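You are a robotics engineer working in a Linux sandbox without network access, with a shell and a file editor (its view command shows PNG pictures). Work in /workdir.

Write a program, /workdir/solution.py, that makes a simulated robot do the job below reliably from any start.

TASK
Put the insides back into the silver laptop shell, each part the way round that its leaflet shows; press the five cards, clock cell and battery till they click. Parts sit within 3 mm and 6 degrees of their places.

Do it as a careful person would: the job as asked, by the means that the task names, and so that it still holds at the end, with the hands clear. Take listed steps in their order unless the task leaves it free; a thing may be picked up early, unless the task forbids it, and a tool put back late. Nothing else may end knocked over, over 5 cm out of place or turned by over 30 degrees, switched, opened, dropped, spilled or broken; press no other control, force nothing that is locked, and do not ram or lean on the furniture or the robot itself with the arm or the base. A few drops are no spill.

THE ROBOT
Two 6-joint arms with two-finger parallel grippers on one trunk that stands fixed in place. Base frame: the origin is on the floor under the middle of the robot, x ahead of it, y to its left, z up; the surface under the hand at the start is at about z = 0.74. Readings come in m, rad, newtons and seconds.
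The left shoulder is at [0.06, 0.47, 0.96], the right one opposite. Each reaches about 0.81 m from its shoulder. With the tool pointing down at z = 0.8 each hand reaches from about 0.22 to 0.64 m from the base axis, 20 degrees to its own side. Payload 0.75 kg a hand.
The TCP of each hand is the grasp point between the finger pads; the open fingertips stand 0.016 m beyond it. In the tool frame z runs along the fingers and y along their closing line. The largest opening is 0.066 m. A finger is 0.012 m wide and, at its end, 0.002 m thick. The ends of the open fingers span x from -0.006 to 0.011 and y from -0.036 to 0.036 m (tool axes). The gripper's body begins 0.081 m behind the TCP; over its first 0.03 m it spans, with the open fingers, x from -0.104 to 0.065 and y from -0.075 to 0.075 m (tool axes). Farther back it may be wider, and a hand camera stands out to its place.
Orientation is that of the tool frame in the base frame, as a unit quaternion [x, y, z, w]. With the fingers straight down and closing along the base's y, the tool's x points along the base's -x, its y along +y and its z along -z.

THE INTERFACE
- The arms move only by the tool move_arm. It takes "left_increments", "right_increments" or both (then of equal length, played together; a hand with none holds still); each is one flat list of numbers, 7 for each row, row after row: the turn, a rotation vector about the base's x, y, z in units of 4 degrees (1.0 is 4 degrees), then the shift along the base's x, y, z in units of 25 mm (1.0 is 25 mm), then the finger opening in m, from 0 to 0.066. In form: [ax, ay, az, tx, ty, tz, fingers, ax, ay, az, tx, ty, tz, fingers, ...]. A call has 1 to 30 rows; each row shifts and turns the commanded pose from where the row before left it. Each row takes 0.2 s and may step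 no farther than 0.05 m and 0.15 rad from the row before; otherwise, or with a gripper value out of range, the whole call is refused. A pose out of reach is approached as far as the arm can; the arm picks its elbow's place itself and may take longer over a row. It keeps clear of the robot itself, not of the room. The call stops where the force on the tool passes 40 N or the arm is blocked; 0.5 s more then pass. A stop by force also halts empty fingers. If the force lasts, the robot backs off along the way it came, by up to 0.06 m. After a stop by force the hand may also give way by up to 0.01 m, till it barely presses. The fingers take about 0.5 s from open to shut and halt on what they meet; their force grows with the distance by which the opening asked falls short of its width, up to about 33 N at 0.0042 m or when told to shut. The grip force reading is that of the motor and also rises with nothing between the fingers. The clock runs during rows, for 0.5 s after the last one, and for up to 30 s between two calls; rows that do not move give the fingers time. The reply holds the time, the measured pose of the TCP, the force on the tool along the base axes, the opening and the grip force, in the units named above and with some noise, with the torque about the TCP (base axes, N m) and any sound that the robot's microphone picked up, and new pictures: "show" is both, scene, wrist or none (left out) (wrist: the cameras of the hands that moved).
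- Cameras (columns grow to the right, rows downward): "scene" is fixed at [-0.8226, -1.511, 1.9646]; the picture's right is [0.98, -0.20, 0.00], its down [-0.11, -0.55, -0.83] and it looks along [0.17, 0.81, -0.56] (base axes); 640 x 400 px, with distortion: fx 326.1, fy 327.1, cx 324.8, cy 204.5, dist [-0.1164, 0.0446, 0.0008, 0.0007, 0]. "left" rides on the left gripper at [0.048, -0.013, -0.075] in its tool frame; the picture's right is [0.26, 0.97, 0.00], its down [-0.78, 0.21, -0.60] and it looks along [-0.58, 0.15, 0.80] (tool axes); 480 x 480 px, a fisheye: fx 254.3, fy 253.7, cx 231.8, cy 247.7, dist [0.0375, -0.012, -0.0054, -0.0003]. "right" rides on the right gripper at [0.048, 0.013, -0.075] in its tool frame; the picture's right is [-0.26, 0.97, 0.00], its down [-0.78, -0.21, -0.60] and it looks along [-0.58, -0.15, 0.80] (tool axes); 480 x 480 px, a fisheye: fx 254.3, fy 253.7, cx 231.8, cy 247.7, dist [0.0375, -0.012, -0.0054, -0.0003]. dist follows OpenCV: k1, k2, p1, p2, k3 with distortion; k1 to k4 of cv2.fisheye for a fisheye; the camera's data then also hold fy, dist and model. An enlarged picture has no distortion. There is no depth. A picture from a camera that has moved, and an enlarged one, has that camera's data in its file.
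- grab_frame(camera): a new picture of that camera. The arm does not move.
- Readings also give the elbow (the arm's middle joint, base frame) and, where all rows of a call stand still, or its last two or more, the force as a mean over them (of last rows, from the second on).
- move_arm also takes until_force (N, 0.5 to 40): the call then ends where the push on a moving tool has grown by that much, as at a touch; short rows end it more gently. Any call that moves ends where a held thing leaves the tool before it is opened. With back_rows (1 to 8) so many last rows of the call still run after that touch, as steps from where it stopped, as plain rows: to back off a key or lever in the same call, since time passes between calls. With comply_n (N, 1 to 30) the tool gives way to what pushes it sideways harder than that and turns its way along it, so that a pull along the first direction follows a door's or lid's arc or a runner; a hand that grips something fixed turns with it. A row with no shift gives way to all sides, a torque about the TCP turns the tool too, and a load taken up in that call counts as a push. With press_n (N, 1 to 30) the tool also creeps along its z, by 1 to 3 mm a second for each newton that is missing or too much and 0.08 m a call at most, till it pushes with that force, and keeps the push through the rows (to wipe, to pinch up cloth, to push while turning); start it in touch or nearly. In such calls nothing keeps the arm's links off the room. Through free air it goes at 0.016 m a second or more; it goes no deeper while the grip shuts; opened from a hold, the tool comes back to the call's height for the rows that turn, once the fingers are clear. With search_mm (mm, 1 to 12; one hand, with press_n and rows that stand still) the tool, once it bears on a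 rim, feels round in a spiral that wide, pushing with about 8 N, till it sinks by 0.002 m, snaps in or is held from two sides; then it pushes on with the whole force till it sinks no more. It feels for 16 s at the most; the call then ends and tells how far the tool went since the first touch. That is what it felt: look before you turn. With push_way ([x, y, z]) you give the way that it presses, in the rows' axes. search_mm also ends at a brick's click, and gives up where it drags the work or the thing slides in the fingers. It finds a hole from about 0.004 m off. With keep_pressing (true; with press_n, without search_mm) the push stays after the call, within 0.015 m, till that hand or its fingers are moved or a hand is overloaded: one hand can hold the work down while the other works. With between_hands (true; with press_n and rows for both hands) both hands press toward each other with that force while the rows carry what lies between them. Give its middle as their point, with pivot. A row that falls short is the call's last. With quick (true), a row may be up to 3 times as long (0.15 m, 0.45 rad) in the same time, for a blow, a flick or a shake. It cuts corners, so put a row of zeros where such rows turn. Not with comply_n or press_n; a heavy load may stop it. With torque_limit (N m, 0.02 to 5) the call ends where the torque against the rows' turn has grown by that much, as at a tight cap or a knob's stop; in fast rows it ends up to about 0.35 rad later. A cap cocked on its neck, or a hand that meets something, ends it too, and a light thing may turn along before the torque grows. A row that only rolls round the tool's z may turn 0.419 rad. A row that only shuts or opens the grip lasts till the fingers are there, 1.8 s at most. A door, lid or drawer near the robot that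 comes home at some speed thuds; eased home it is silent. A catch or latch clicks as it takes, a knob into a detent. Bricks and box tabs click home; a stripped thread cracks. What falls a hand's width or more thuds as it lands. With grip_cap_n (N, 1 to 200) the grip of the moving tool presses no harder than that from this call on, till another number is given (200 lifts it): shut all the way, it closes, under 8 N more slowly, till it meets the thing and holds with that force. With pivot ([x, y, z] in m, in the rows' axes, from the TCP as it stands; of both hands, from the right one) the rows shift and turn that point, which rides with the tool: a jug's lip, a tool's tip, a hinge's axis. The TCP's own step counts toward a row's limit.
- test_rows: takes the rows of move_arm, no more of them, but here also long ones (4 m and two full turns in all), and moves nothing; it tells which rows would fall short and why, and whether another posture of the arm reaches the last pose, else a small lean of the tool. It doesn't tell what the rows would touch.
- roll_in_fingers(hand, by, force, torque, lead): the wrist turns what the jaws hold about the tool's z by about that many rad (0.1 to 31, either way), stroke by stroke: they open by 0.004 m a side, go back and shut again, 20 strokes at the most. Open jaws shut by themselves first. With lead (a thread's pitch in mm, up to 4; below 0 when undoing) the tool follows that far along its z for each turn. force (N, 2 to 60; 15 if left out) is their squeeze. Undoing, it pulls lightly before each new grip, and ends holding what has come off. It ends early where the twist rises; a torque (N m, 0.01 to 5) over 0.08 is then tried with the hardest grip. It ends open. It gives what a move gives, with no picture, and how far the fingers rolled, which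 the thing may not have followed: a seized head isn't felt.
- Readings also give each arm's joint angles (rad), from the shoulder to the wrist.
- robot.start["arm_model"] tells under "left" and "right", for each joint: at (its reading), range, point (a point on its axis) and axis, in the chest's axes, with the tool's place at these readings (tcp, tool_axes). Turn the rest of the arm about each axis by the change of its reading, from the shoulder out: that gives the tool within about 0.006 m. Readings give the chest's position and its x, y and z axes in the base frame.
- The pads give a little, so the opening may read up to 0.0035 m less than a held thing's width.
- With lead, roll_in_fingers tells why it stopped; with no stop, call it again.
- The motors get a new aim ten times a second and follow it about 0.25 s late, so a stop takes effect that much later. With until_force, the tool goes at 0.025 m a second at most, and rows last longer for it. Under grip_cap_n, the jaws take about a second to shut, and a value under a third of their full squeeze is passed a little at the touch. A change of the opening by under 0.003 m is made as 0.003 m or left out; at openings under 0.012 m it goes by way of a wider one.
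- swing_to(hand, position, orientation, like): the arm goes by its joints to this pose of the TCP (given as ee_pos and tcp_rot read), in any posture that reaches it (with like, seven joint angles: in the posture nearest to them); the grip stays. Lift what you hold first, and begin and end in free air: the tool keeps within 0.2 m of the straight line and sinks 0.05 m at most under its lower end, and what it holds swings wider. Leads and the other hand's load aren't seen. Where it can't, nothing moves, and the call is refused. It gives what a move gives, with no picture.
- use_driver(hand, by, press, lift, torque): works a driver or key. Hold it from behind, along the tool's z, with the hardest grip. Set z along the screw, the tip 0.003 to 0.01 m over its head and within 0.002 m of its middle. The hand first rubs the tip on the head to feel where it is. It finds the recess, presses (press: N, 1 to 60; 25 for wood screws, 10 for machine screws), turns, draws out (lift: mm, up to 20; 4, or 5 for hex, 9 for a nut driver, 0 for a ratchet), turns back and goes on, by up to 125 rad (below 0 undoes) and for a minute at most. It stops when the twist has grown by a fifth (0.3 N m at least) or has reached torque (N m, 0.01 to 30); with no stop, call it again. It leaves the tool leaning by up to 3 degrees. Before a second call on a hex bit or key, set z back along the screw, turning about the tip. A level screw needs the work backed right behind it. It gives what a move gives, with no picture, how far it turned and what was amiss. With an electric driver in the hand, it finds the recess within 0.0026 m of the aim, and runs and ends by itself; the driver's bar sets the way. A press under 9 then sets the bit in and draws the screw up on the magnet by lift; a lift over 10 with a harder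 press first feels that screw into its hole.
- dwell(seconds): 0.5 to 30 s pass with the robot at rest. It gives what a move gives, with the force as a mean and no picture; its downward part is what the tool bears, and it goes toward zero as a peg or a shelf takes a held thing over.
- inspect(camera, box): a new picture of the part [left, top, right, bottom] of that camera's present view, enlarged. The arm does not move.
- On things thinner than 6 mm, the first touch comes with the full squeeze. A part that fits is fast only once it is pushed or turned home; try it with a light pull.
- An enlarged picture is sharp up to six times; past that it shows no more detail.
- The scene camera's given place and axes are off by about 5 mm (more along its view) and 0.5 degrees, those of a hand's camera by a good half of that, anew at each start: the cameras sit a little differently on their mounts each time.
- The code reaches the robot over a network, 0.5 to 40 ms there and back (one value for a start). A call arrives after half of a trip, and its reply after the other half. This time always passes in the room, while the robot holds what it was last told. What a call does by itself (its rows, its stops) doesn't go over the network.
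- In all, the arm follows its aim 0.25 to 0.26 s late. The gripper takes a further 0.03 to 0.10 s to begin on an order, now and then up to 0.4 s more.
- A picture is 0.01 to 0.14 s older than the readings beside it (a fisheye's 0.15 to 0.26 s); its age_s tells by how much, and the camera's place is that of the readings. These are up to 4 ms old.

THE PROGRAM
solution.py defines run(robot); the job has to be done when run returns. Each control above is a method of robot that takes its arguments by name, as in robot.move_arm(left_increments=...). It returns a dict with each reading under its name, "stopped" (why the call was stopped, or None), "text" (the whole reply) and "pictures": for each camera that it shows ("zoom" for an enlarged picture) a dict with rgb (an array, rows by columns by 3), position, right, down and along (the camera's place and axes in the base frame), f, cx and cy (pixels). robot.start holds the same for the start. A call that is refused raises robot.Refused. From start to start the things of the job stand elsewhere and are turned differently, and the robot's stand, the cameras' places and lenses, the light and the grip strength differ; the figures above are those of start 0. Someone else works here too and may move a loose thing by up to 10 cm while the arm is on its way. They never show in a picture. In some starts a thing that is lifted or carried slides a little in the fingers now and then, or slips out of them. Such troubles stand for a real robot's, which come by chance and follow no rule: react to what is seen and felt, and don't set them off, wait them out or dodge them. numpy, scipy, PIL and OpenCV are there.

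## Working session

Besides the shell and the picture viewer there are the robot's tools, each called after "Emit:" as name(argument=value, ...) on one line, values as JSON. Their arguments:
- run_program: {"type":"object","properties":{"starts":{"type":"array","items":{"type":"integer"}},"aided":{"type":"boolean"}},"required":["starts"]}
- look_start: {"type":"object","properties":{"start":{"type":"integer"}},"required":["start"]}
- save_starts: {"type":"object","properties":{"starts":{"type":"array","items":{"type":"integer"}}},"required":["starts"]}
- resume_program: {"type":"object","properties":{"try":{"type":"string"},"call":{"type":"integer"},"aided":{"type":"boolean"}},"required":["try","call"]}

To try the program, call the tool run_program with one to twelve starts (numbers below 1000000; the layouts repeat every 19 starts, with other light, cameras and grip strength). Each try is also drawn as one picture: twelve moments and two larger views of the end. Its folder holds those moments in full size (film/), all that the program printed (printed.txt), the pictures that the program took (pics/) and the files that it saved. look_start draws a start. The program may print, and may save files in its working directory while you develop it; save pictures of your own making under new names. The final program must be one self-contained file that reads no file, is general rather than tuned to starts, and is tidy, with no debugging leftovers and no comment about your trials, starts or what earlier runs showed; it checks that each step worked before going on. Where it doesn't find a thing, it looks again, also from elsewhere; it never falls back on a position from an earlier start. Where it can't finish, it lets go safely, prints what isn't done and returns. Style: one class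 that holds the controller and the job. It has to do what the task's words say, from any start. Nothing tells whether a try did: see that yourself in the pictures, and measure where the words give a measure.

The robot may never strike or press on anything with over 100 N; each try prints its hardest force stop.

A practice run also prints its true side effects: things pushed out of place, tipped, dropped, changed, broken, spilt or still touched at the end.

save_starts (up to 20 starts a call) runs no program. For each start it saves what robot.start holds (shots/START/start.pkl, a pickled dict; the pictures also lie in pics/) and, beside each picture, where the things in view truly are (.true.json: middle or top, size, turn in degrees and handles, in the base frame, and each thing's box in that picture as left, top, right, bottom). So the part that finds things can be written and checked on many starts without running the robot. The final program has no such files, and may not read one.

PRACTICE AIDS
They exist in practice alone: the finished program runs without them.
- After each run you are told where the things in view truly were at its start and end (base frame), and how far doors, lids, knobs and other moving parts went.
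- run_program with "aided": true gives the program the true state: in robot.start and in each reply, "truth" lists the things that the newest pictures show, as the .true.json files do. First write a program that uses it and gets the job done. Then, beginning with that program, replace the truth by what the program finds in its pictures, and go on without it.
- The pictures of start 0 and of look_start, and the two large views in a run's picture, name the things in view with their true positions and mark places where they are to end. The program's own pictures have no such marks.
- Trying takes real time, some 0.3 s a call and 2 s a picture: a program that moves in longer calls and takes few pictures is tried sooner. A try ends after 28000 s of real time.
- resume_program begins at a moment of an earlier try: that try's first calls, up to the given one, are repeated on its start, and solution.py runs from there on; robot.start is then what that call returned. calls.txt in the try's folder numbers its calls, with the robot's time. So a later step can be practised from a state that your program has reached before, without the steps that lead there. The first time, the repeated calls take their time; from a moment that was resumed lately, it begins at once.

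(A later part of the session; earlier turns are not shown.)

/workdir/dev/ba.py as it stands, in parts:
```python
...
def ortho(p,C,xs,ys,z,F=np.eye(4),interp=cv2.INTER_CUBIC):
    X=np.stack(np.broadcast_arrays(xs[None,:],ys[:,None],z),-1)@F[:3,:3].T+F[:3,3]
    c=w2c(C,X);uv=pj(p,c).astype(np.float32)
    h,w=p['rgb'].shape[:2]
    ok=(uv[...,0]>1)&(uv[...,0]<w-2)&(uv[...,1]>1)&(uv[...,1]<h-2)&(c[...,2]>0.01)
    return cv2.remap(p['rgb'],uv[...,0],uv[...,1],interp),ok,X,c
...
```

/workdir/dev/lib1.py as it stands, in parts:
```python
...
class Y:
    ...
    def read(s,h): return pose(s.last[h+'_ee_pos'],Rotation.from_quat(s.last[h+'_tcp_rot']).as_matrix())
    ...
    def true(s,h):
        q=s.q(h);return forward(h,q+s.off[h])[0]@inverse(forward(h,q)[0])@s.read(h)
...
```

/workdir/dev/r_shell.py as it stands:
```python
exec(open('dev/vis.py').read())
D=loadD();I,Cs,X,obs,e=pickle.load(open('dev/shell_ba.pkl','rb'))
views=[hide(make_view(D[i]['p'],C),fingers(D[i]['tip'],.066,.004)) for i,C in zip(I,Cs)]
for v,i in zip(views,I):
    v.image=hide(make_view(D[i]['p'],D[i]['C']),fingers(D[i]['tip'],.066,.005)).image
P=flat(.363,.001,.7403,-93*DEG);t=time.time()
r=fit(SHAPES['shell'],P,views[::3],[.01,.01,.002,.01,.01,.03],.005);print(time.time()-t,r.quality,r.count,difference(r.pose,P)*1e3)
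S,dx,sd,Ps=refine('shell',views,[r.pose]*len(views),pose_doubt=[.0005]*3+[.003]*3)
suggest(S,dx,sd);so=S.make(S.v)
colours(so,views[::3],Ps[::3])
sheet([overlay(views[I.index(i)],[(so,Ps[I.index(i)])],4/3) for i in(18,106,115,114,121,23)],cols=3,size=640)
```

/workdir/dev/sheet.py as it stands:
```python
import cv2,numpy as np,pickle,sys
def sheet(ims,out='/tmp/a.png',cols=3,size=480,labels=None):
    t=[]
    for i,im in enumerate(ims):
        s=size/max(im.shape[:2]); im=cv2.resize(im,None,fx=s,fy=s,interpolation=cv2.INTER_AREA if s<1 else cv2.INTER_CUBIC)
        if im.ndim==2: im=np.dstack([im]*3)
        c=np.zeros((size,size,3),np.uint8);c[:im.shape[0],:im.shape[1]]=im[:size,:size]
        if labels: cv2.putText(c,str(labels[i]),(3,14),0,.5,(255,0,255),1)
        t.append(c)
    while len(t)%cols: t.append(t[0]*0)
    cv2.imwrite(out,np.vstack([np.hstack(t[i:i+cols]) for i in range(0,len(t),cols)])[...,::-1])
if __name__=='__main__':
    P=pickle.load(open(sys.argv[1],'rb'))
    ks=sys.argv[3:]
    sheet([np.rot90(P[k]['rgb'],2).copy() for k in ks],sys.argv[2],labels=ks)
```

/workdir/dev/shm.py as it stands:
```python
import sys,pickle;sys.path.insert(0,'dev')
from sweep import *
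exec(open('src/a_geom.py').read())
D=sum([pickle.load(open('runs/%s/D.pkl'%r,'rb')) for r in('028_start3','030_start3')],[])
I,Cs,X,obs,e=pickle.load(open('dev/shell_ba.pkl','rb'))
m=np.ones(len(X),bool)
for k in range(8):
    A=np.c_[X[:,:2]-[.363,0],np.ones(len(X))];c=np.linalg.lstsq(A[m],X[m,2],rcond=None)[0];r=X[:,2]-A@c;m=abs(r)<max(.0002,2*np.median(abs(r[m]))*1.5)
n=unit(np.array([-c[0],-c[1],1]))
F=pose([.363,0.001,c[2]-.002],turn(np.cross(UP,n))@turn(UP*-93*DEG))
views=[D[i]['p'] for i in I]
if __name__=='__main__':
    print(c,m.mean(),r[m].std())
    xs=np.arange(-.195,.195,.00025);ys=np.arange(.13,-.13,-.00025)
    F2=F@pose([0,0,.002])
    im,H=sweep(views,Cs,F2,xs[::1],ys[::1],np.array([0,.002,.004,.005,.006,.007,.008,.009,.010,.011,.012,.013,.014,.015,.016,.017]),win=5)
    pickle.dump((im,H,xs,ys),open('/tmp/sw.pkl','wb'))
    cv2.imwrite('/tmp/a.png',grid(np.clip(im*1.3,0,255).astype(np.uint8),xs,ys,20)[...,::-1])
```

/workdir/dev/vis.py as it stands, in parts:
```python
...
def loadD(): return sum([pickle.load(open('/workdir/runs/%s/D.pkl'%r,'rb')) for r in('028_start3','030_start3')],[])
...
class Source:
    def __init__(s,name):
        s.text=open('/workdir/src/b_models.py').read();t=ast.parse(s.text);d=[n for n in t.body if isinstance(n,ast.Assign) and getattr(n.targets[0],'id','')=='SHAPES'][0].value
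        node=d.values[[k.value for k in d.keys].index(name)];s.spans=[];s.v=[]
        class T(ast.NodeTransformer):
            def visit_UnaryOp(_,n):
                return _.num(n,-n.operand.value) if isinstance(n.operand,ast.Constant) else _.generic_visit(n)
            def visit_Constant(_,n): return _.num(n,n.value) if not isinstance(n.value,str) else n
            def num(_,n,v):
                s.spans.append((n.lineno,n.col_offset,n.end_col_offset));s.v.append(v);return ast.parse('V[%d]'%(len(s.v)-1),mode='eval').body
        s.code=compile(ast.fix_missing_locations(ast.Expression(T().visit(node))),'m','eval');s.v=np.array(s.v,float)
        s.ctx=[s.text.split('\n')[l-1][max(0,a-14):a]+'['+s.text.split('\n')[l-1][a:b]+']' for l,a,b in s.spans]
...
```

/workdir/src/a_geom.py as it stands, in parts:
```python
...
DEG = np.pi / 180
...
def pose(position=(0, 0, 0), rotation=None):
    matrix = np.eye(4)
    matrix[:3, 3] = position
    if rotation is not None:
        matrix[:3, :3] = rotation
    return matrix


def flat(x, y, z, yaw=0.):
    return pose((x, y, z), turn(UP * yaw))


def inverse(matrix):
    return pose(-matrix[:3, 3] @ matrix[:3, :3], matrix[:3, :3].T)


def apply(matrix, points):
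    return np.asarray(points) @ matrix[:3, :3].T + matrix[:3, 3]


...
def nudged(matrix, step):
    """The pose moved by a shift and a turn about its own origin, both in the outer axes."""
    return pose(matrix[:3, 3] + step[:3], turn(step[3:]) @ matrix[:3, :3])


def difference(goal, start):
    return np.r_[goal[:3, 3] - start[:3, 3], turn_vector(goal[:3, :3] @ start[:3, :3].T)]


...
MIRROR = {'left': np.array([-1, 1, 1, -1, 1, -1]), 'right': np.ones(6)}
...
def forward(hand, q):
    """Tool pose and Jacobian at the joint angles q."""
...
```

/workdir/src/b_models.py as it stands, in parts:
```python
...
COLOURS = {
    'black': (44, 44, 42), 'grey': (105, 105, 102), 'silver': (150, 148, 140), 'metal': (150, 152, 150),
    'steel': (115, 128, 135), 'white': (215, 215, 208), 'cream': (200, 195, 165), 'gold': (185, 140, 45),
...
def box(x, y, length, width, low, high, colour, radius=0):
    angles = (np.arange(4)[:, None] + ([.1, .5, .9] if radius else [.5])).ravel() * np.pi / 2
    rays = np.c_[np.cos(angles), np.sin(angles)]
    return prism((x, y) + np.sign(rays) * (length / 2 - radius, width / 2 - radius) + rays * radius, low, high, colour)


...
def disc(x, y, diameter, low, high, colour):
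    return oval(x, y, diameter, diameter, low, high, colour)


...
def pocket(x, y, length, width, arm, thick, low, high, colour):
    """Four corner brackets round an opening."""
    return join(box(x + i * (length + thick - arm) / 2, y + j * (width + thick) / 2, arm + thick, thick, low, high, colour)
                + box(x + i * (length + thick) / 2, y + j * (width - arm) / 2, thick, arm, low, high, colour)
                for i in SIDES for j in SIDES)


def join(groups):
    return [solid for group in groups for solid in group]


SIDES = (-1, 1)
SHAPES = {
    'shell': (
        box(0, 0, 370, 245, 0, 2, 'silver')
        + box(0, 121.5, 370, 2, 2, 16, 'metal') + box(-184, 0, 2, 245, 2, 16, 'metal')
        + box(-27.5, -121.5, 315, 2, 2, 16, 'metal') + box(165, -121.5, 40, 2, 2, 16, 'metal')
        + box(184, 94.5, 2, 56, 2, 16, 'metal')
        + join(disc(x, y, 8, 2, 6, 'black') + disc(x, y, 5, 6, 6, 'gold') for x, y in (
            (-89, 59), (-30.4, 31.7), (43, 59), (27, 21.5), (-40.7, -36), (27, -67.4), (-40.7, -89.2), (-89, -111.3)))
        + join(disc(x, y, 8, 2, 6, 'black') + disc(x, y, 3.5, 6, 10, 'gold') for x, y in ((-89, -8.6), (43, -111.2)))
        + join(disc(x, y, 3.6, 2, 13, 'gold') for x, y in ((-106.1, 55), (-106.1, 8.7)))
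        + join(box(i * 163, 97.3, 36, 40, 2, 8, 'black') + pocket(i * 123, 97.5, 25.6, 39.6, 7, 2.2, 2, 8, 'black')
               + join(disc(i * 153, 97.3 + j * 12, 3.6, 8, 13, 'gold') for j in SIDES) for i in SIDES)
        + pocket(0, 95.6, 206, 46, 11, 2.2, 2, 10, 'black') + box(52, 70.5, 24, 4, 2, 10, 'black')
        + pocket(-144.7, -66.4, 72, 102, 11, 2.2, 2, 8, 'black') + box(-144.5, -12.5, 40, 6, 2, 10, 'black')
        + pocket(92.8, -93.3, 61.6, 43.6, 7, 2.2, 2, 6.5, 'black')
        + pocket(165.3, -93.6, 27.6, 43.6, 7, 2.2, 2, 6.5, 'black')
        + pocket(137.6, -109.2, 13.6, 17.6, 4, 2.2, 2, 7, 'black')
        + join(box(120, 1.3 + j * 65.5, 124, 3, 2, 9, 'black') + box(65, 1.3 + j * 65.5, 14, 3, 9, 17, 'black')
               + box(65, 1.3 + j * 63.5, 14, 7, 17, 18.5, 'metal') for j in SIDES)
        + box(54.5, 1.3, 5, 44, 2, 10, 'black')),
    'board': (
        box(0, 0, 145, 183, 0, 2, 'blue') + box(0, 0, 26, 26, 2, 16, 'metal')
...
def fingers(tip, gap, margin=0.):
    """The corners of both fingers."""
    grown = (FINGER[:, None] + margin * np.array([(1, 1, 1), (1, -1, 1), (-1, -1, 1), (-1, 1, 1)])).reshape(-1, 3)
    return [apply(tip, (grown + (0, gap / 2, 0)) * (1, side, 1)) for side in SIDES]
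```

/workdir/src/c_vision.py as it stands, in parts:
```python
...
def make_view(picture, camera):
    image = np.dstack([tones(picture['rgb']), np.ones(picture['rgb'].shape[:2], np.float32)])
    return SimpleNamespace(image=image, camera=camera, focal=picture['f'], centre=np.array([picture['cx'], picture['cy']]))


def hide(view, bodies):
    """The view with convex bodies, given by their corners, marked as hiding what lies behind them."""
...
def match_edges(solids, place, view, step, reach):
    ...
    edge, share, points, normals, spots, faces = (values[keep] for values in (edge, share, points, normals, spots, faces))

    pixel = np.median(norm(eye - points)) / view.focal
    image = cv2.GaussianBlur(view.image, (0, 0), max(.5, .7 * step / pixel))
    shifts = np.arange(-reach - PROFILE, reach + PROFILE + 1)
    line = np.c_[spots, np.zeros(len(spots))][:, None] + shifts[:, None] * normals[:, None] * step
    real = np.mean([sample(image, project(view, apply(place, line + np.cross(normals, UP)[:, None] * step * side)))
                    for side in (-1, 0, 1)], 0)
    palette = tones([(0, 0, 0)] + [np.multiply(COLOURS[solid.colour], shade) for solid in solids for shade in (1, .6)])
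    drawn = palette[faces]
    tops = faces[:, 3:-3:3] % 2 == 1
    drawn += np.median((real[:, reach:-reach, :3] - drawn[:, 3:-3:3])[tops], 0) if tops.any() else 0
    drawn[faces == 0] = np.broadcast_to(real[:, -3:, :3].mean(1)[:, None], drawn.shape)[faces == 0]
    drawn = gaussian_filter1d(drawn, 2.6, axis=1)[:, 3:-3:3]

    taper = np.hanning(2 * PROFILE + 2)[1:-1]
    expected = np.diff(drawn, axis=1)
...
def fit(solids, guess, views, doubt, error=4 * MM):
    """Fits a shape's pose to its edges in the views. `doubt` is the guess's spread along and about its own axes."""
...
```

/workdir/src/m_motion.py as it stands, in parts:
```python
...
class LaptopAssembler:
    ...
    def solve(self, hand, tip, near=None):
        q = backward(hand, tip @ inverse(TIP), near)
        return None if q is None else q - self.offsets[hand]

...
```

View /tmp/a.png

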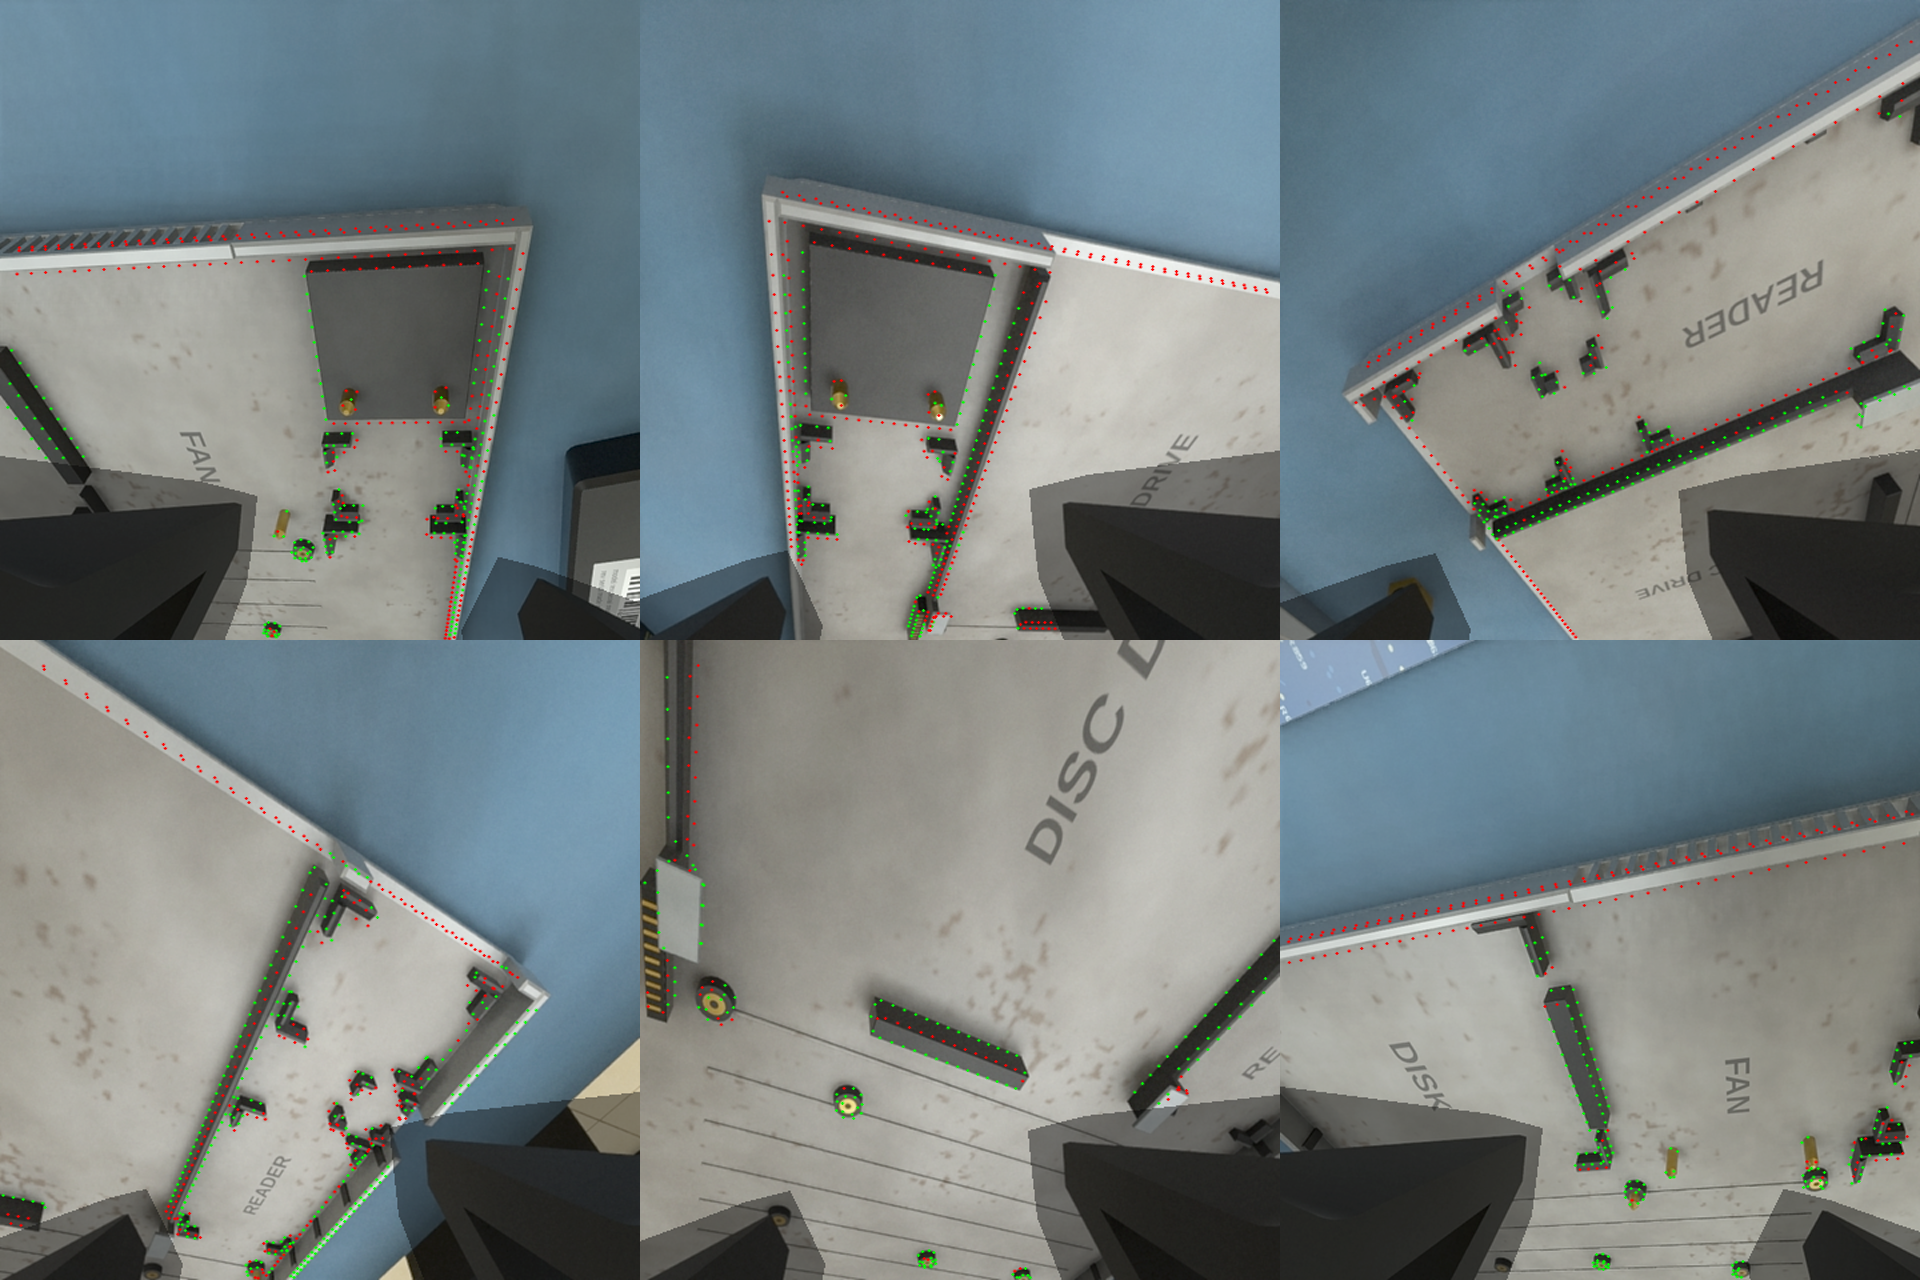

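```bash
cd /workdir; cat > dev/cal3.py <<'E'
exec(open('dev/vis.py').read())
from scipy.optimize import least_squares
D=loadD();I,Cs,X,obs,e=pickle.load(open('dev/shell_ba.pkl','rb'))
TIP=pose((0,0,.016))
OFF={'left':np.radians([-0.46,0.37,-0.52,1.56,2.6,0.59])*MIRROR['left'],'right':np.radians([0.72,-0.28,-0.23,-2.5,0.48,2.15])}
for d in D: d['E']=inverse(d['tip'])@d['C']
def cam(d,x):
    k=12*(d['h']=='right');return forward(d['h'],d['q']+x[k:k+6])[0]@TIP@nudged(d['E'],x[k+6:k+12])
c0=np.array([.363,0,.742])
def res(x,w=True):
    r=[]
    for i,C in zip(I,Cs):
        M=pose(c0)@nudged(np.eye(4),x[24:30])@pose((C[:3,3]-c0)/(1+x[30]),C[:3,:3]);A=cam(D[i],x);d=difference(M,A);d[:3]+=np.cross(d[3:],A[:3,2]*.12);r.append(d/([.0003]*3+[.002]*3))
    if not w: return np.array(r)
    return np.r_[np.ravel(r),x[:24]/np.tile([.01,.01,.01,.04,.04,.04,.003,.003,.003,.005,.005,.005],2),x[27:29]/.0002,(x[26]+.0003)/.0003]
if __name__=='__main__':
  r=least_squares(res,np.zeros(31));x=r.x;sd=np.sqrt(np.diag(np.linalg.inv(r.jac.T@r.jac)))
  print(np.degrees(x[:6]),x[6:12]*1e3);print(np.degrees(x[12:18]),x[18:24]*1e3);print(x[24:]*1e3);print(sd*1e3);print((res(x,0)*([.3]*3+[2]*3)).std(0))
  pickle.dump(x,open('dev/cal3.pkl','wb'))
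E
time python3 dev/cal3.py
```

```text
[ 0.79  0.11 -0.07 -1.51  2.37 -0.62] [-2.26 -4.45  0.91 -3.53  0.99  0.84]
[ 1.36  0.29 -0.17 -2.42  0.2   2.3 ] [-0.1   0.13 -0.87  2.97  8.73  0.52]
[-2.55  1.31  0.42 -0.06 -0.26 -0.32 13.51]
[0.45 0.85 1.06 0.44 0.7  5.   0.14 0.25 0.22 0.46 0.47 4.94 0.45 0.85 1.06 0.44 0.71 5.   0.13 0.26 0.22 0.45 0.47 4.94 0.2  0.22 0.24 0.19 0.19 0.45 0.55]
[0.34 0.23 0.39 1.77 2.2  1.59]
real	0m1.843s
user	0m2.340s
sys	0m0.099s
```

```bash
cd /workdir; python3 - <<'E'
s=open('src/b_models.py').read()
a=s.index("    'shell': (");b=s.index("    'board': (")
s=s[:a]+'''    'shell': (
        box(0, 0, 370, 245, 0, 2.2, 'silver')
        + box(0, 121.3, 370, 2.4, 2.2, 14, 'metal') + box(-183.8, 0, 2.4, 245, 2.2, 14, 'metal')
        + box(-28, -121.3, 314, 2.4, 2.2, 14, 'metal') + box(165, -121.3, 40, 2.4, 2.2, 14, 'metal')
        + box(183.8, 94.5, 2.4, 56, 2.2, 14, 'metal')
        + join(disc(x, y, 8, 2.2, 6, 'black') + disc(x, y, 4.8, 6, 6, 'gold') for x, y in (
            (-88.1, 58.8), (-30, 31.7), (43.1, 58.8), (27.1, 21.7), (-40.2, -35.4), (27.1, -66.3), (-40.2, -88.3), (-88.1, -110.4)))
        + join(disc(x, y, 8, 2.2, 6, 'black') + disc(x, y, 3.4, 6, 11, 'gold') for x, y in ((-88.1, -8.3), (43.1, -110.4)))
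        + join(disc(x, y, 3.4, 2.2, 13, 'gold') for x, y in ((-105.1, 54.8), (-105.1, 8.8)))
        + join(box(i * 162.5, 96, 36, 39, 2.2, 8, 'black') + pocket(i * 122.2, 96, 25.4, 39.4, 6, 2.1, 2.2, 7.7, 'black')
               + join(disc(i * 151.5, 96 + j * 12, 3.4, 8, 13.5, 'gold') for j in SIDES) for i in SIDES)
        + pocket(0, 94.8, 205.4, 45.4, 10, 2.1, 2.2, 10.2, 'black') + box(50, 70, 25, 3.7, 2.2, 10, 'black')
        + pocket(-143.1, -66.3, 71.4, 101.4, 10, 2.3, 2.2, 8, 'black') + box(-143.1, -12.6, 40, 6, 2.2, 9.2, 'black')
        + pocket(92.1, -92.3, 61.4, 43.4, 6, 2.2, 2.2, 6.5, 'black')
        + pocket(164.2, -92.3, 27.4, 43.4, 6, 2.2, 2.2, 6.5, 'black')
        + pocket(136.8, -108.4, 13.4, 17.4, 3.2, 2, 2.2, 7, 'black')
        + join(box(118.3, 1.8 + j * 64.7, 123.4, 2.6, 2.2, 9, 'black') + box(63.3, 1.8 + j * 64.7, 14, 2.6, 9, 15.8, 'black')
               + box(63.3, 1.8 + j * 62.5, 14, 7, 15.8, 17.3, 'metal') for j in SIDES)
        + box(54.3, 1.8, 4.4, 44, 2.2, 11.8, 'black')),
'''+s[b:]
s=s.replace("'black': (44, 44, 42)","'black': (44, 44, 42)")
open('src/b_models.py','w').write(s)
s=open('src/c_vision.py').read()
s=s.replace("for shade in (1, .6)]","for shade in (1, .5)]")
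open('src/c_vision.py','w').write(s)
s=open('dev/r_shell.py').read()
s=s.replace("views=[hide","c0=np.array([.363,0,.7423]);Cs=[pose(c0+(C[:3,3]-c0)/1.012,C[:3,:3]) for C in Cs]\nviews=[hide")
open('dev/r_shell.py','w').write(s)
E
time python3 dev/r_shell.py
```

```text
1.4174001216888428 0.8367259323173764 4665 [-2.31 -0.88 -0.08  0.16  1.44  7.85]
box(0→-0.4, 0→-0.2?, 370→371.5, 245→245.1?, 0→-0.8?, 2.2→1.9, 'silver')
+ box(0, 121.3, 370, 2.4, 2.2→2.4, 14→13.6, 'metal') + box(-183.8→-184.1, 0, 2.4→2.3, 245, 2.2→2.5, 14→13.8, 'metal')
+ box(-28→-27.9?, -121.3→-121.5, 314→314.3?, 2.4, 2.2→-0.4, 14, 'metal') + box(165, -121.3→-121.5, 40→40.2?, 2.4, 2.2, 14→14.2, 'metal')
+ box(183.8→184.1, 94.5→94.8?, 2.4, 56→55.6?, 2.2→2.4?, 14→13.7, 'metal')
+ join(disc(x, y, 8, 2.2, 6, 'black') + disc(x, y, 4.8, 6, 6→6.1, 'gold') for x, y in (
(-88.1, 58.8), (-30, 31.7→31.8), (43.1, 58.8), (27.1, 21.7), (-40.2, -35.4), (27.1, -66.3), (-40.2, -88.3), (-88.1, -110.4)))
+ join(disc(x, y, 8, 2.2, 6, 'black') + disc(x, y, 3.4, 6→6.4?, 11, 'gold') for x, y in ((-88.1, -8.3), (43.1, -110.4)))
+ join(disc(x, y, 3.4→3.6, 2.2, 13→12.9, 'gold') for x, y in ((-105.1→-105.3, 54.8), (-105.1, 8.8)))
+ join(box(i * 162.5→162.8, 96→96.2, 36→36.8, 39→38.6, 2.2→2.4, 8, 'black') + pocket(i * 122.2, 96, 25.4→25.2, 39.4→39.3, 6, 2.1, 2.2, 7.7→7.6, 'black')
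+ join(disc(i * 151.5→151.2, 96→96.2 + j * 12, 3.4→3.2, 8, 13.5→13.7, 'gold') for j in SIDES) for i in SIDES)
+ pocket(0, 94.8, 205.4→205.7, 45.4, 10, 2.1, 2.2, 10.2→10.5, 'black') + box(50, 70→70.1, 25→25.3?, 3.7, 2.2, 10, 'black')
+ pocket(-143.1→-143.3, -66.3, 71.4→71.2, 101.4→101.2, 10, 2.3, 2.2→2.5, 8→7.8, 'black') + box(-143.1→-143.3, -12.6, 40→39.9, 6→5.8, 2.2, 9.2→9.0, 'black')
+ pocket(92.1, -92.3, 61.4→61.2, 43.4→43.3, 6, 2.2, 2.2→2.5, 6.5, 'black')
+ pocket(164.2→164.3, -92.3, 27.4→27.2, 43.4, 6, 2.2, 2.2, 6.5, 'black')
+ pocket(136.8, -108.4, 13.4, 17.4, 3.2, 2→1.9, 2.2, 7→6.9, 'black')
+ join(box(118.3, 1.8 + j * 64.7→64.9, 123.4→123.6?, 2.6→2.3, 2.2, 9→9.4, 'black') + box(63.3→62.9?, 1.8→2.0 + j * 64.7→65.1?, 14→13.8?, 2.6→2.8?, 9→9.2?, 15.8, 'black')
+ box(63.3→63.1, 1.8 + j * 62.5→62.6, 14, 7, 15.8→15.7, 17.3, 'metal') for j in SIDES)
+ box(54.3, 1.8, 4.4, 44→43.7, 2.2→2.4, 11.8, 'black')),
   ('black', 'side') [16 16 15] [ 8 28];   ('black', 'top') [39 39 36] [25 55];   ('gold', 'side') [65 52 20] [16 70];   ('gold', 'top') [125 100  45] [ 56 188];   ('metal', 'side') [59 61 57] [39 73];   ('metal', 'top') [140 144 140] [110 170];   ('silver', 'top') [119 117 106] [106 150];
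real	0m5.503s
user	0m6.006s
sys	0m0.495s
```

View /tmp/a.png

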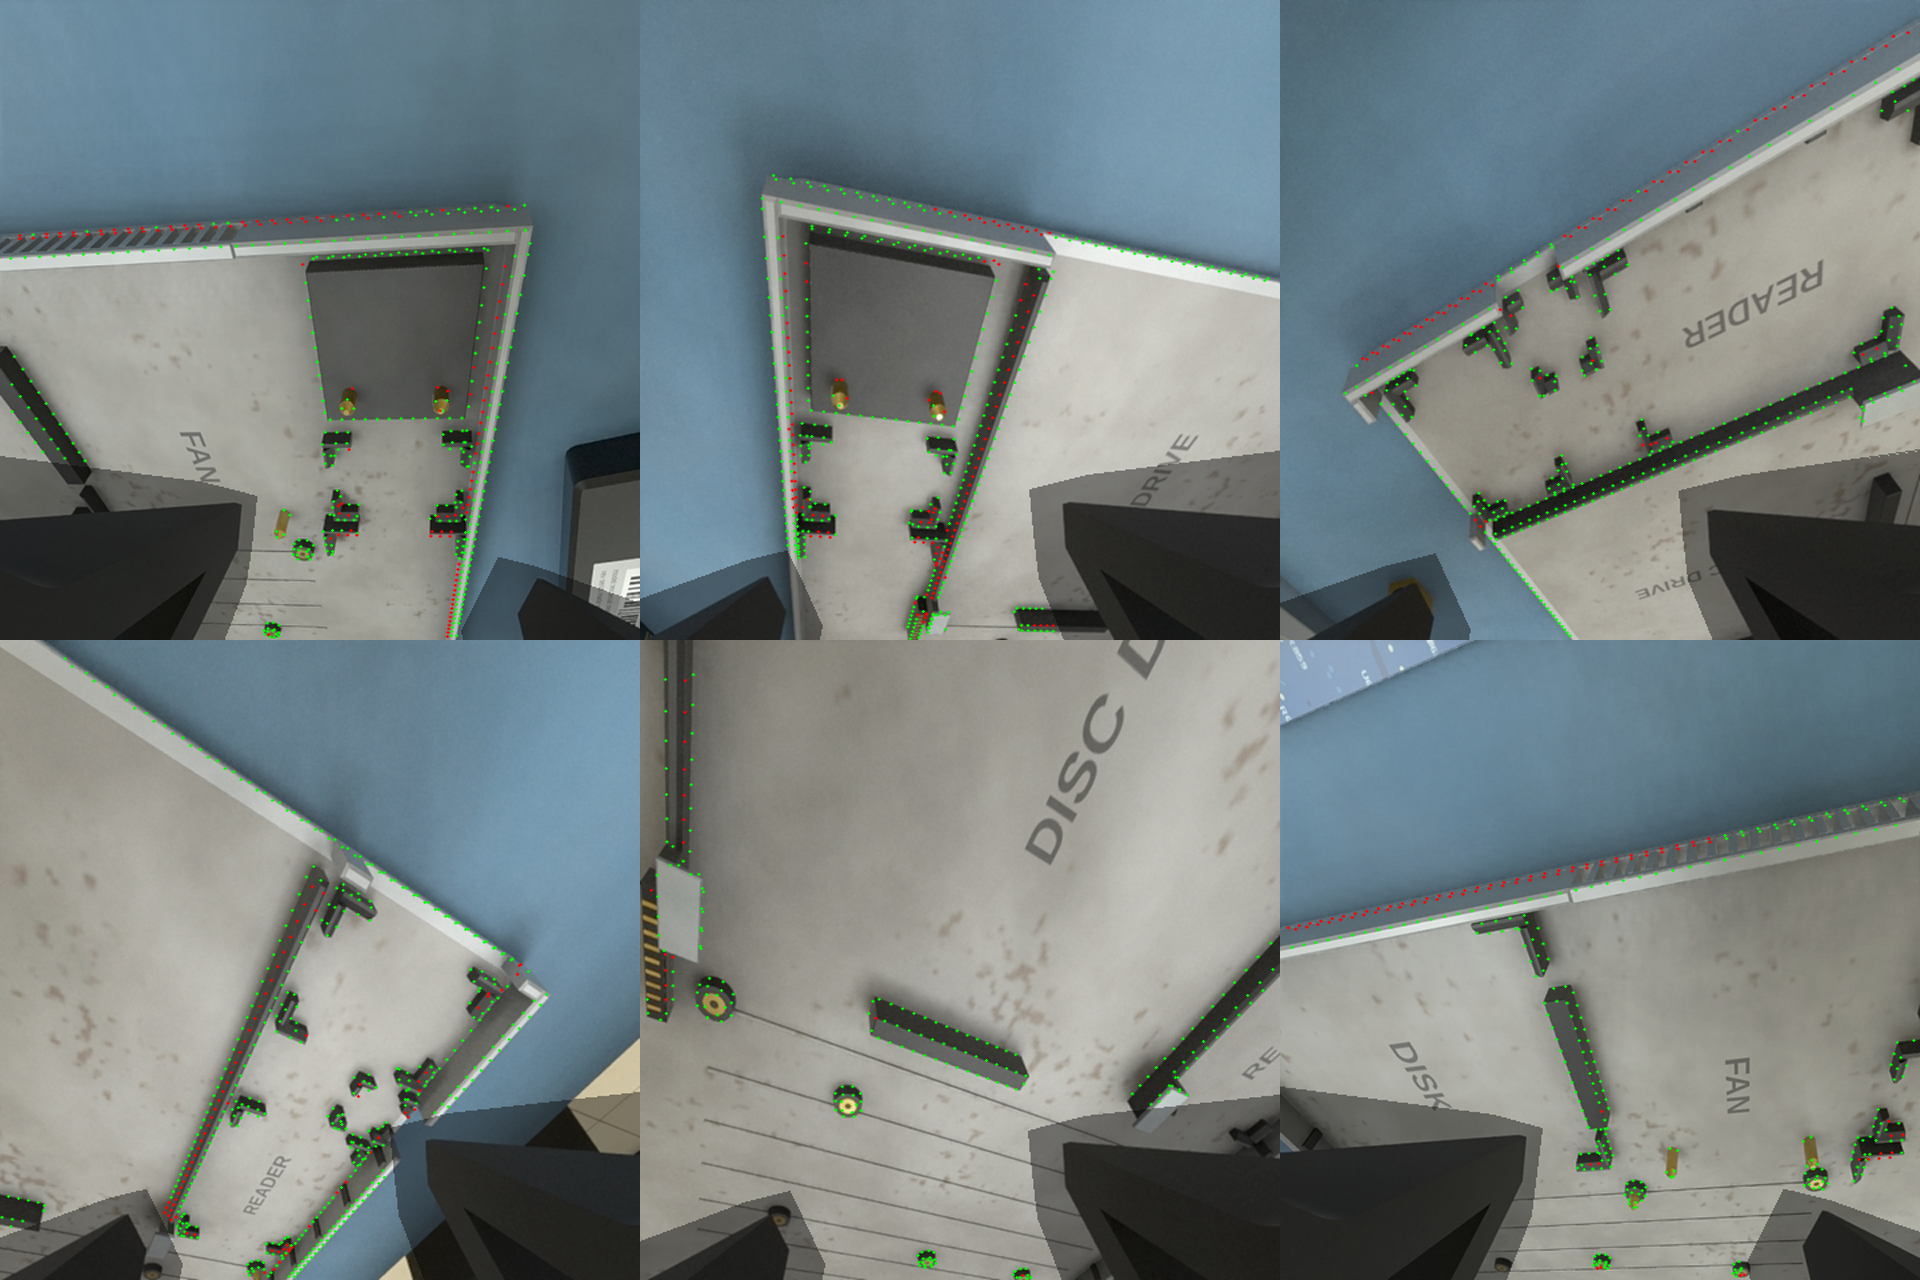

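```bash
cd /workdir; cat > /tmp/matz.py <<'E'
import sys;sys.path.insert(0,'dev')
from shm import *
L=apply(inverse(F),X)*1e3;cnt=np.bincount(obs[e<.5,1].astype(int),minlength=len(X))
o=((abs(L[:,0])>192)|(abs(L[:,1])>130))&(cnt>=3)
print(np.round(L[o][np.argsort(L[o,2])][:40],1).tolist())
# plane sweep on the mat next to the shell
for c,ids in (((-205,90),[16,17,18,19]),((205,95),[104,105,106,107]),((205,0),[108,109,110,111]),((205,-90),[112,113,114,115]),((-140,-145),[24,25,26,27]),((-45,-145),[12,13,14,15])):
    xs=(c[0]+np.arange(-12,12,.25))*1e-3;ys=(c[1]+np.arange(-14,14,.25))*1e-3;out=[]
    for z in np.arange(-4,3,.5):
        S=[]
        for i in ids:
            im,ok,_,_=ortho(D[i]['p'],Cs[I.index(i)],xs,ys,z*1e-3,F);g=im.astype(np.float32).mean(2);g=cv2.GaussianBlur(g,(0,0),1.2)-cv2.GaussianBlur(g,(0,0),5)
            if ok.mean()>.95 and g.std()<1.5: S.append((g/g.std()).ravel())
        out.append((np.corrcoef(S).sum()-len(S))/len(S)/(len(S)-1) if len(S)>1 else 0)
    print(c,np.round(out,2))
E
python3 /tmp/matz.py
```

```text
[[-213.1, -82.5, -0.8], [-215.8, -68.9, -0.8], [-218.9, -72.1, -0.6], [-215.4, -99.6, -0.6], [-215.4, -68.0, -0.6], [-216.1, -83.4, -0.6], [-220.3, -108.2, -0.6], [-214.9, -52.6, -0.6], [-212.6, -102.1, -0.6], [-216.7, -70.2, -0.3]]
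(-205, 90) [0 0 0 0 0 0 0 0 0 0 0 0 0 0]
(205, 95) [ 0.    0.    0.    0.    0.    0.    0.    0.    0.    0.   -0.01  0.34
  0.39  0.38]
(205, 0) [0.25 0.2  0.2  0.2  0.19 0.19 0.17 0.15 0.12 0.09 0.07 0.04 0.03 0.02]
(205, -90) [0.22 0.23 0.25 0.26 0.27 0.26 0.25 0.24 0.22 0.2  0.17 0.15 0.13 0.12]
(-140, -145) [0 0 0 0 0 0 0 0 0 0 0 0 0 0]
(-45, -145) [0.   0.   0.   0.   0.   0.   0.   0.   0.   0.   0.   0.   0.01 0.33]
```

```bash
cd /workdir; python3 - <<'E'
s=open('src/b_models.py').read()
a=s.index("    'shell': (");b=s.index("    'board': (")
s=s[:a]+'''    'shell': (
        box(0, 0, 370, 245, 1, 4, 'silver')
        + box(0, 121.3, 370, 2.4, 4, 15.5, 'metal') + box(-183.8, 0, 2.4, 245, 4, 15.5, 'metal')
        + box(-28, -121.3, 314, 2.4, 4, 15.5, 'metal') + box(165, -121.3, 40, 2.4, 4, 15.5, 'metal')
        + box(183.8, 94.7, 2.4, 55.6, 4, 15.5, 'metal')
        + join(disc(x, y, 8, 4, 7.8, 'black') + disc(x, y, 4.8, 7.8, 7.8, 'gold') for x, y in (
            (-88, 58.8), (-30, 31.8), (43, 58.8), (27, 21.8), (-40.1, -35.2), (27, -66.2), (-40.1, -88.2), (-88, -110.2)))
        + join(disc(x, y, 8, 4, 7.8, 'black') + disc(x, y, 3.4, 7.8, 13, 'gold') for x, y in ((-88, -8.2), (43, -110.2)))
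        + join(disc(-105, y, 3.5, 4, 14.7, 'gold') for y in (54.8, 8.8))
        + join(box(i * 162.5, 96.1, 36.8, 38.6, 4, 9.8, 'black') + pocket(i * 122, 96, 25.2, 39.2, 6, 2.1, 4, 9.4, 'black')
               + join(disc(i * 151, 96.1 + j * 12, 3.3, 9.8, 15.5, 'gold') for j in SIDES) for i in SIDES)
        + pocket(0, 94.8, 205.4, 45.3, 10, 2.1, 4, 12.3, 'black') + box(50, 70.1, 25.3, 3.7, 4, 11.8, 'black')
        + pocket(-143, -66.2, 71.2, 101.2, 10, 2.3, 4, 9.5, 'black') + box(-143, -12.5, 40, 5.8, 4, 10.8, 'black')
        + pocket(92, -92.1, 61.2, 43.2, 6, 2.2, 4, 8.3, 'black')
        + pocket(164, -92.1, 27.2, 43.2, 6, 2.2, 4, 8.3, 'black')
        + pocket(136.6, -108.2, 13.3, 17.3, 3.2, 2, 4, 8.7, 'black')
        + join(box(118.1, 1.9 + j * 64.8, 123.4, 2.3, 4, 11.2, 'black') + box(63, 1.9 + j * 64.8, 14, 2.3, 11.2, 17.5, 'black')
               + box(63, 1.9 + j * 62.5, 14, 7, 17.5, 19, 'metal') for j in SIDES)
        + box(54.2, 1.9, 4.4, 43.7, 4, 13.6, 'black')),
'''+s[b:]
s=s.replace("'black': (44, 44, 42), 'grey': (105, 105, 102), 'silver': (150, 148, 140), 'metal': (150, 152, 150)","'black': (44, 44, 42), 'grey': (105, 105, 102), 'silver': (135, 133, 122), 'metal': (155, 158, 153)")
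open('src/b_models.py','w').write(s)
s=open('src/c_vision.py').read()
s=s.replace("for shade in (1, .5)]","for shade in (1, .45)]")
open('src/c_vision.py','w').write(s)
E
cat > dev/cal3.py <<'E'
exec(open('dev/vis.py').read())
from scipy.optimize import least_squares
D=loadD();I,Cs,X,obs,e=pickle.load(open('dev/shell_ba.pkl','rb'))
TIP=pose((0,0,.016))
for d in D: d['E']=inverse(d['tip'])@d['C']
def cam(d,x):
    k=12*(d['h']=='right');return forward(d['h'],d['q']+x[k:k+6])[0]@TIP@nudged(d['E'],x[k+6:k+12])
def vw(d,x,m=.002):
    k=12*(d['h']=='right');return hide(make_view(d['p'],cam(d,x)),fingers(forward(d['h'],d['q']+x[k:k+6])[0]@TIP,.066,m))
if __name__=='__main__':
  x=pickle.load(open('dev/cal3.pkl','rb'))[:30];P0=flat(.363,.001,.74,-93*DEG);x[24:]=0;M=[]
  for i in I:
    v=vw(D[i],x);r=fit(SHAPES['shell'],P0,[v],[.01,.01,.01,.03,.03,.03],.006);M.append((D[i],inverse(r.pose)@v.camera,r));print('%.2f/%d'%(r.quality,r.count),end=' ')
  def res(x,w=True):
    r=[]
    for d,Cm,f in M:
        dd=difference(inverse(Cm@inverse(cam(d,x))@nudged(P0,x[24:])),np.eye(4))
        c=apply(inverse(f.pose),d['P']);G=np.eye(6);G[:3,3:]=np.cross(c,np.eye(3))
        cov=G@np.linalg.inv(f.information+1e-3*np.eye(6))@G.T+np.diag(np.square([.0002]*3+[.001]*3))
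        r.append(np.linalg.solve(np.linalg.cholesky(cov),G@dd) if w else np.r_[G@dd,np.sqrt(np.diag(cov))])
    if not w: return np.array(r)
    return np.r_[np.ravel(r),x[:24]/np.tile([.01,.01,.01,.04,.04,.04,.003,.003,.003,.005,.005,.005],2),x[27:29]/.0002,x[26]/.002]
  r=least_squares(res,x,loss='soft_l1');x=r.x;sd=np.sqrt(np.diag(np.linalg.inv(r.jac.T@r.jac)))
  print();print(np.degrees(x[:6]),x[6:12]*1e3);print(np.degrees(x[12:18]),x[18:24]*1e3);print(x[24:]*1e3);print(sd*1e3);R=res(x,0)*1e3;print(R[:,:6].std(0),np.median(R[:,6:],0),abs(R[:,:6]).max(0))
  pickle.dump(x,open('dev/cal3.pkl','wb'))
E
time python3 dev/cal3.py;  python3 dev/cal3.py; python3 - <<'E'
import json
print({tuple(json.load(open('/workdir/shots/%d/pics/000_scene.true.json'%i))['things'][0]['foot_top_z']) for i in range(19)})
E
```

```text
0.93/196 0.22/35 0.82/261 0.84/250 0.97/95 0.88/207 0.91/170 0.90/251 0.87/139 0.86/131 0.36/124 0.86/238 0.89/295 0.84/323 0.43/237 0.80/345 0.88/206 0.90/229 0.84/283 0.90/333 0.91/287 0.88/292 0.49/224 0.80/320 0.77/260 0.77/290 0.74/399 0.77/344 0.84/183 0.82/191 0.83/371 0.82/260 0.90/288 0.91/312 0.85/407 0.92/386 0.91/276 0.88/315 0.82/344 0.88/399 0.93/153 0.92/211 0.91/259 0.88/274 0.89/257 0.89/217 0.91/295 0.84/362 
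[ 0.69 -0.   -0.06 -1.38  2.43 -0.8 ] [-2.53 -3.92  0.2  -3.29  2.18  0.33]
[ 1.4   0.15 -0.16 -2.51  0.28  2.33] [-0.8  -0.1  -1.55  2.34 12.38  0.33]
[-4.6   0.44  0.43  0.02 -0.09  7.67]
[0.75 1.62 1.5  0.8  1.27 5.12 0.27 0.37 0.36 1.7  1.45 4.98 0.73 1.6  1.53 0.77 1.29 5.13 0.25 0.34 0.36 1.57 1.46 4.98 0.29 0.33 0.6  0.2  0.23 0.62]
[0.46 1.24 1.05 4.15 3.64 2.89] [ 0.36  0.36  0.59 10.25  8.32  4.07] [ 2.32  5.13  6.18 12.13 17.78 15.91]
0.92/194 0.85/263 0.69/192 0.83/242 0.96/98 0.85/201 0.94/167 0.89/248 0.86/136 0.88/127 0.36/135 0.88/242 0.93/294 0.81/304 0.79/369 0.80/343 0.87/200 0.89/221 0.83/282 0.91/333 0.89/280 0.88/294 0.56/264 0.82/319 0.73/245 0.79/290 0.73/391 0.78/339 0.83/178 0.82/189 0.84/365 0.84/257 0.89/284 0.89/298 0.85/403 0.90/383 0.90/271 0.89/305 0.83/335 0.88/396 0.91/145 0.92/203 0.91/255 0.88/262 0.91/247 0.91/222 0.92/293 0.82/353 
[ 0.72  0.03 -0.12 -1.35  2.46 -0.75] [-2.34 -4.12  0.19 -3.44  1.29  0.32]
[ 1.4   0.17 -0.19 -2.5   0.26  2.33] [-0.86 -0.09 -1.53  2.35 12.58  0.31]
[-4.51  0.57  0.27  0.02 -0.1   7.38]
[0.73 1.55 1.45 0.84 1.24 5.11 0.27 0.37 0.34 1.71 1.44 4.98 0.7  1.6  1.51 0.77 1.27 5.13 0.25 0.35 0.36 1.58 1.45 4.98 0.28 0.32 0.59 0.2  0.23 0.62]
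[0.77 1.39 1.2  2.97 2.53 1.88] [ 0.37  0.35  0.59 10.92  8.17  4.07] [3.59 6.69 5.81 8.09 7.52 5.7 ]
{(0.74, 0.759)}
real	0m7.698s
user	0m8.531s
sys	0m0.143s
```

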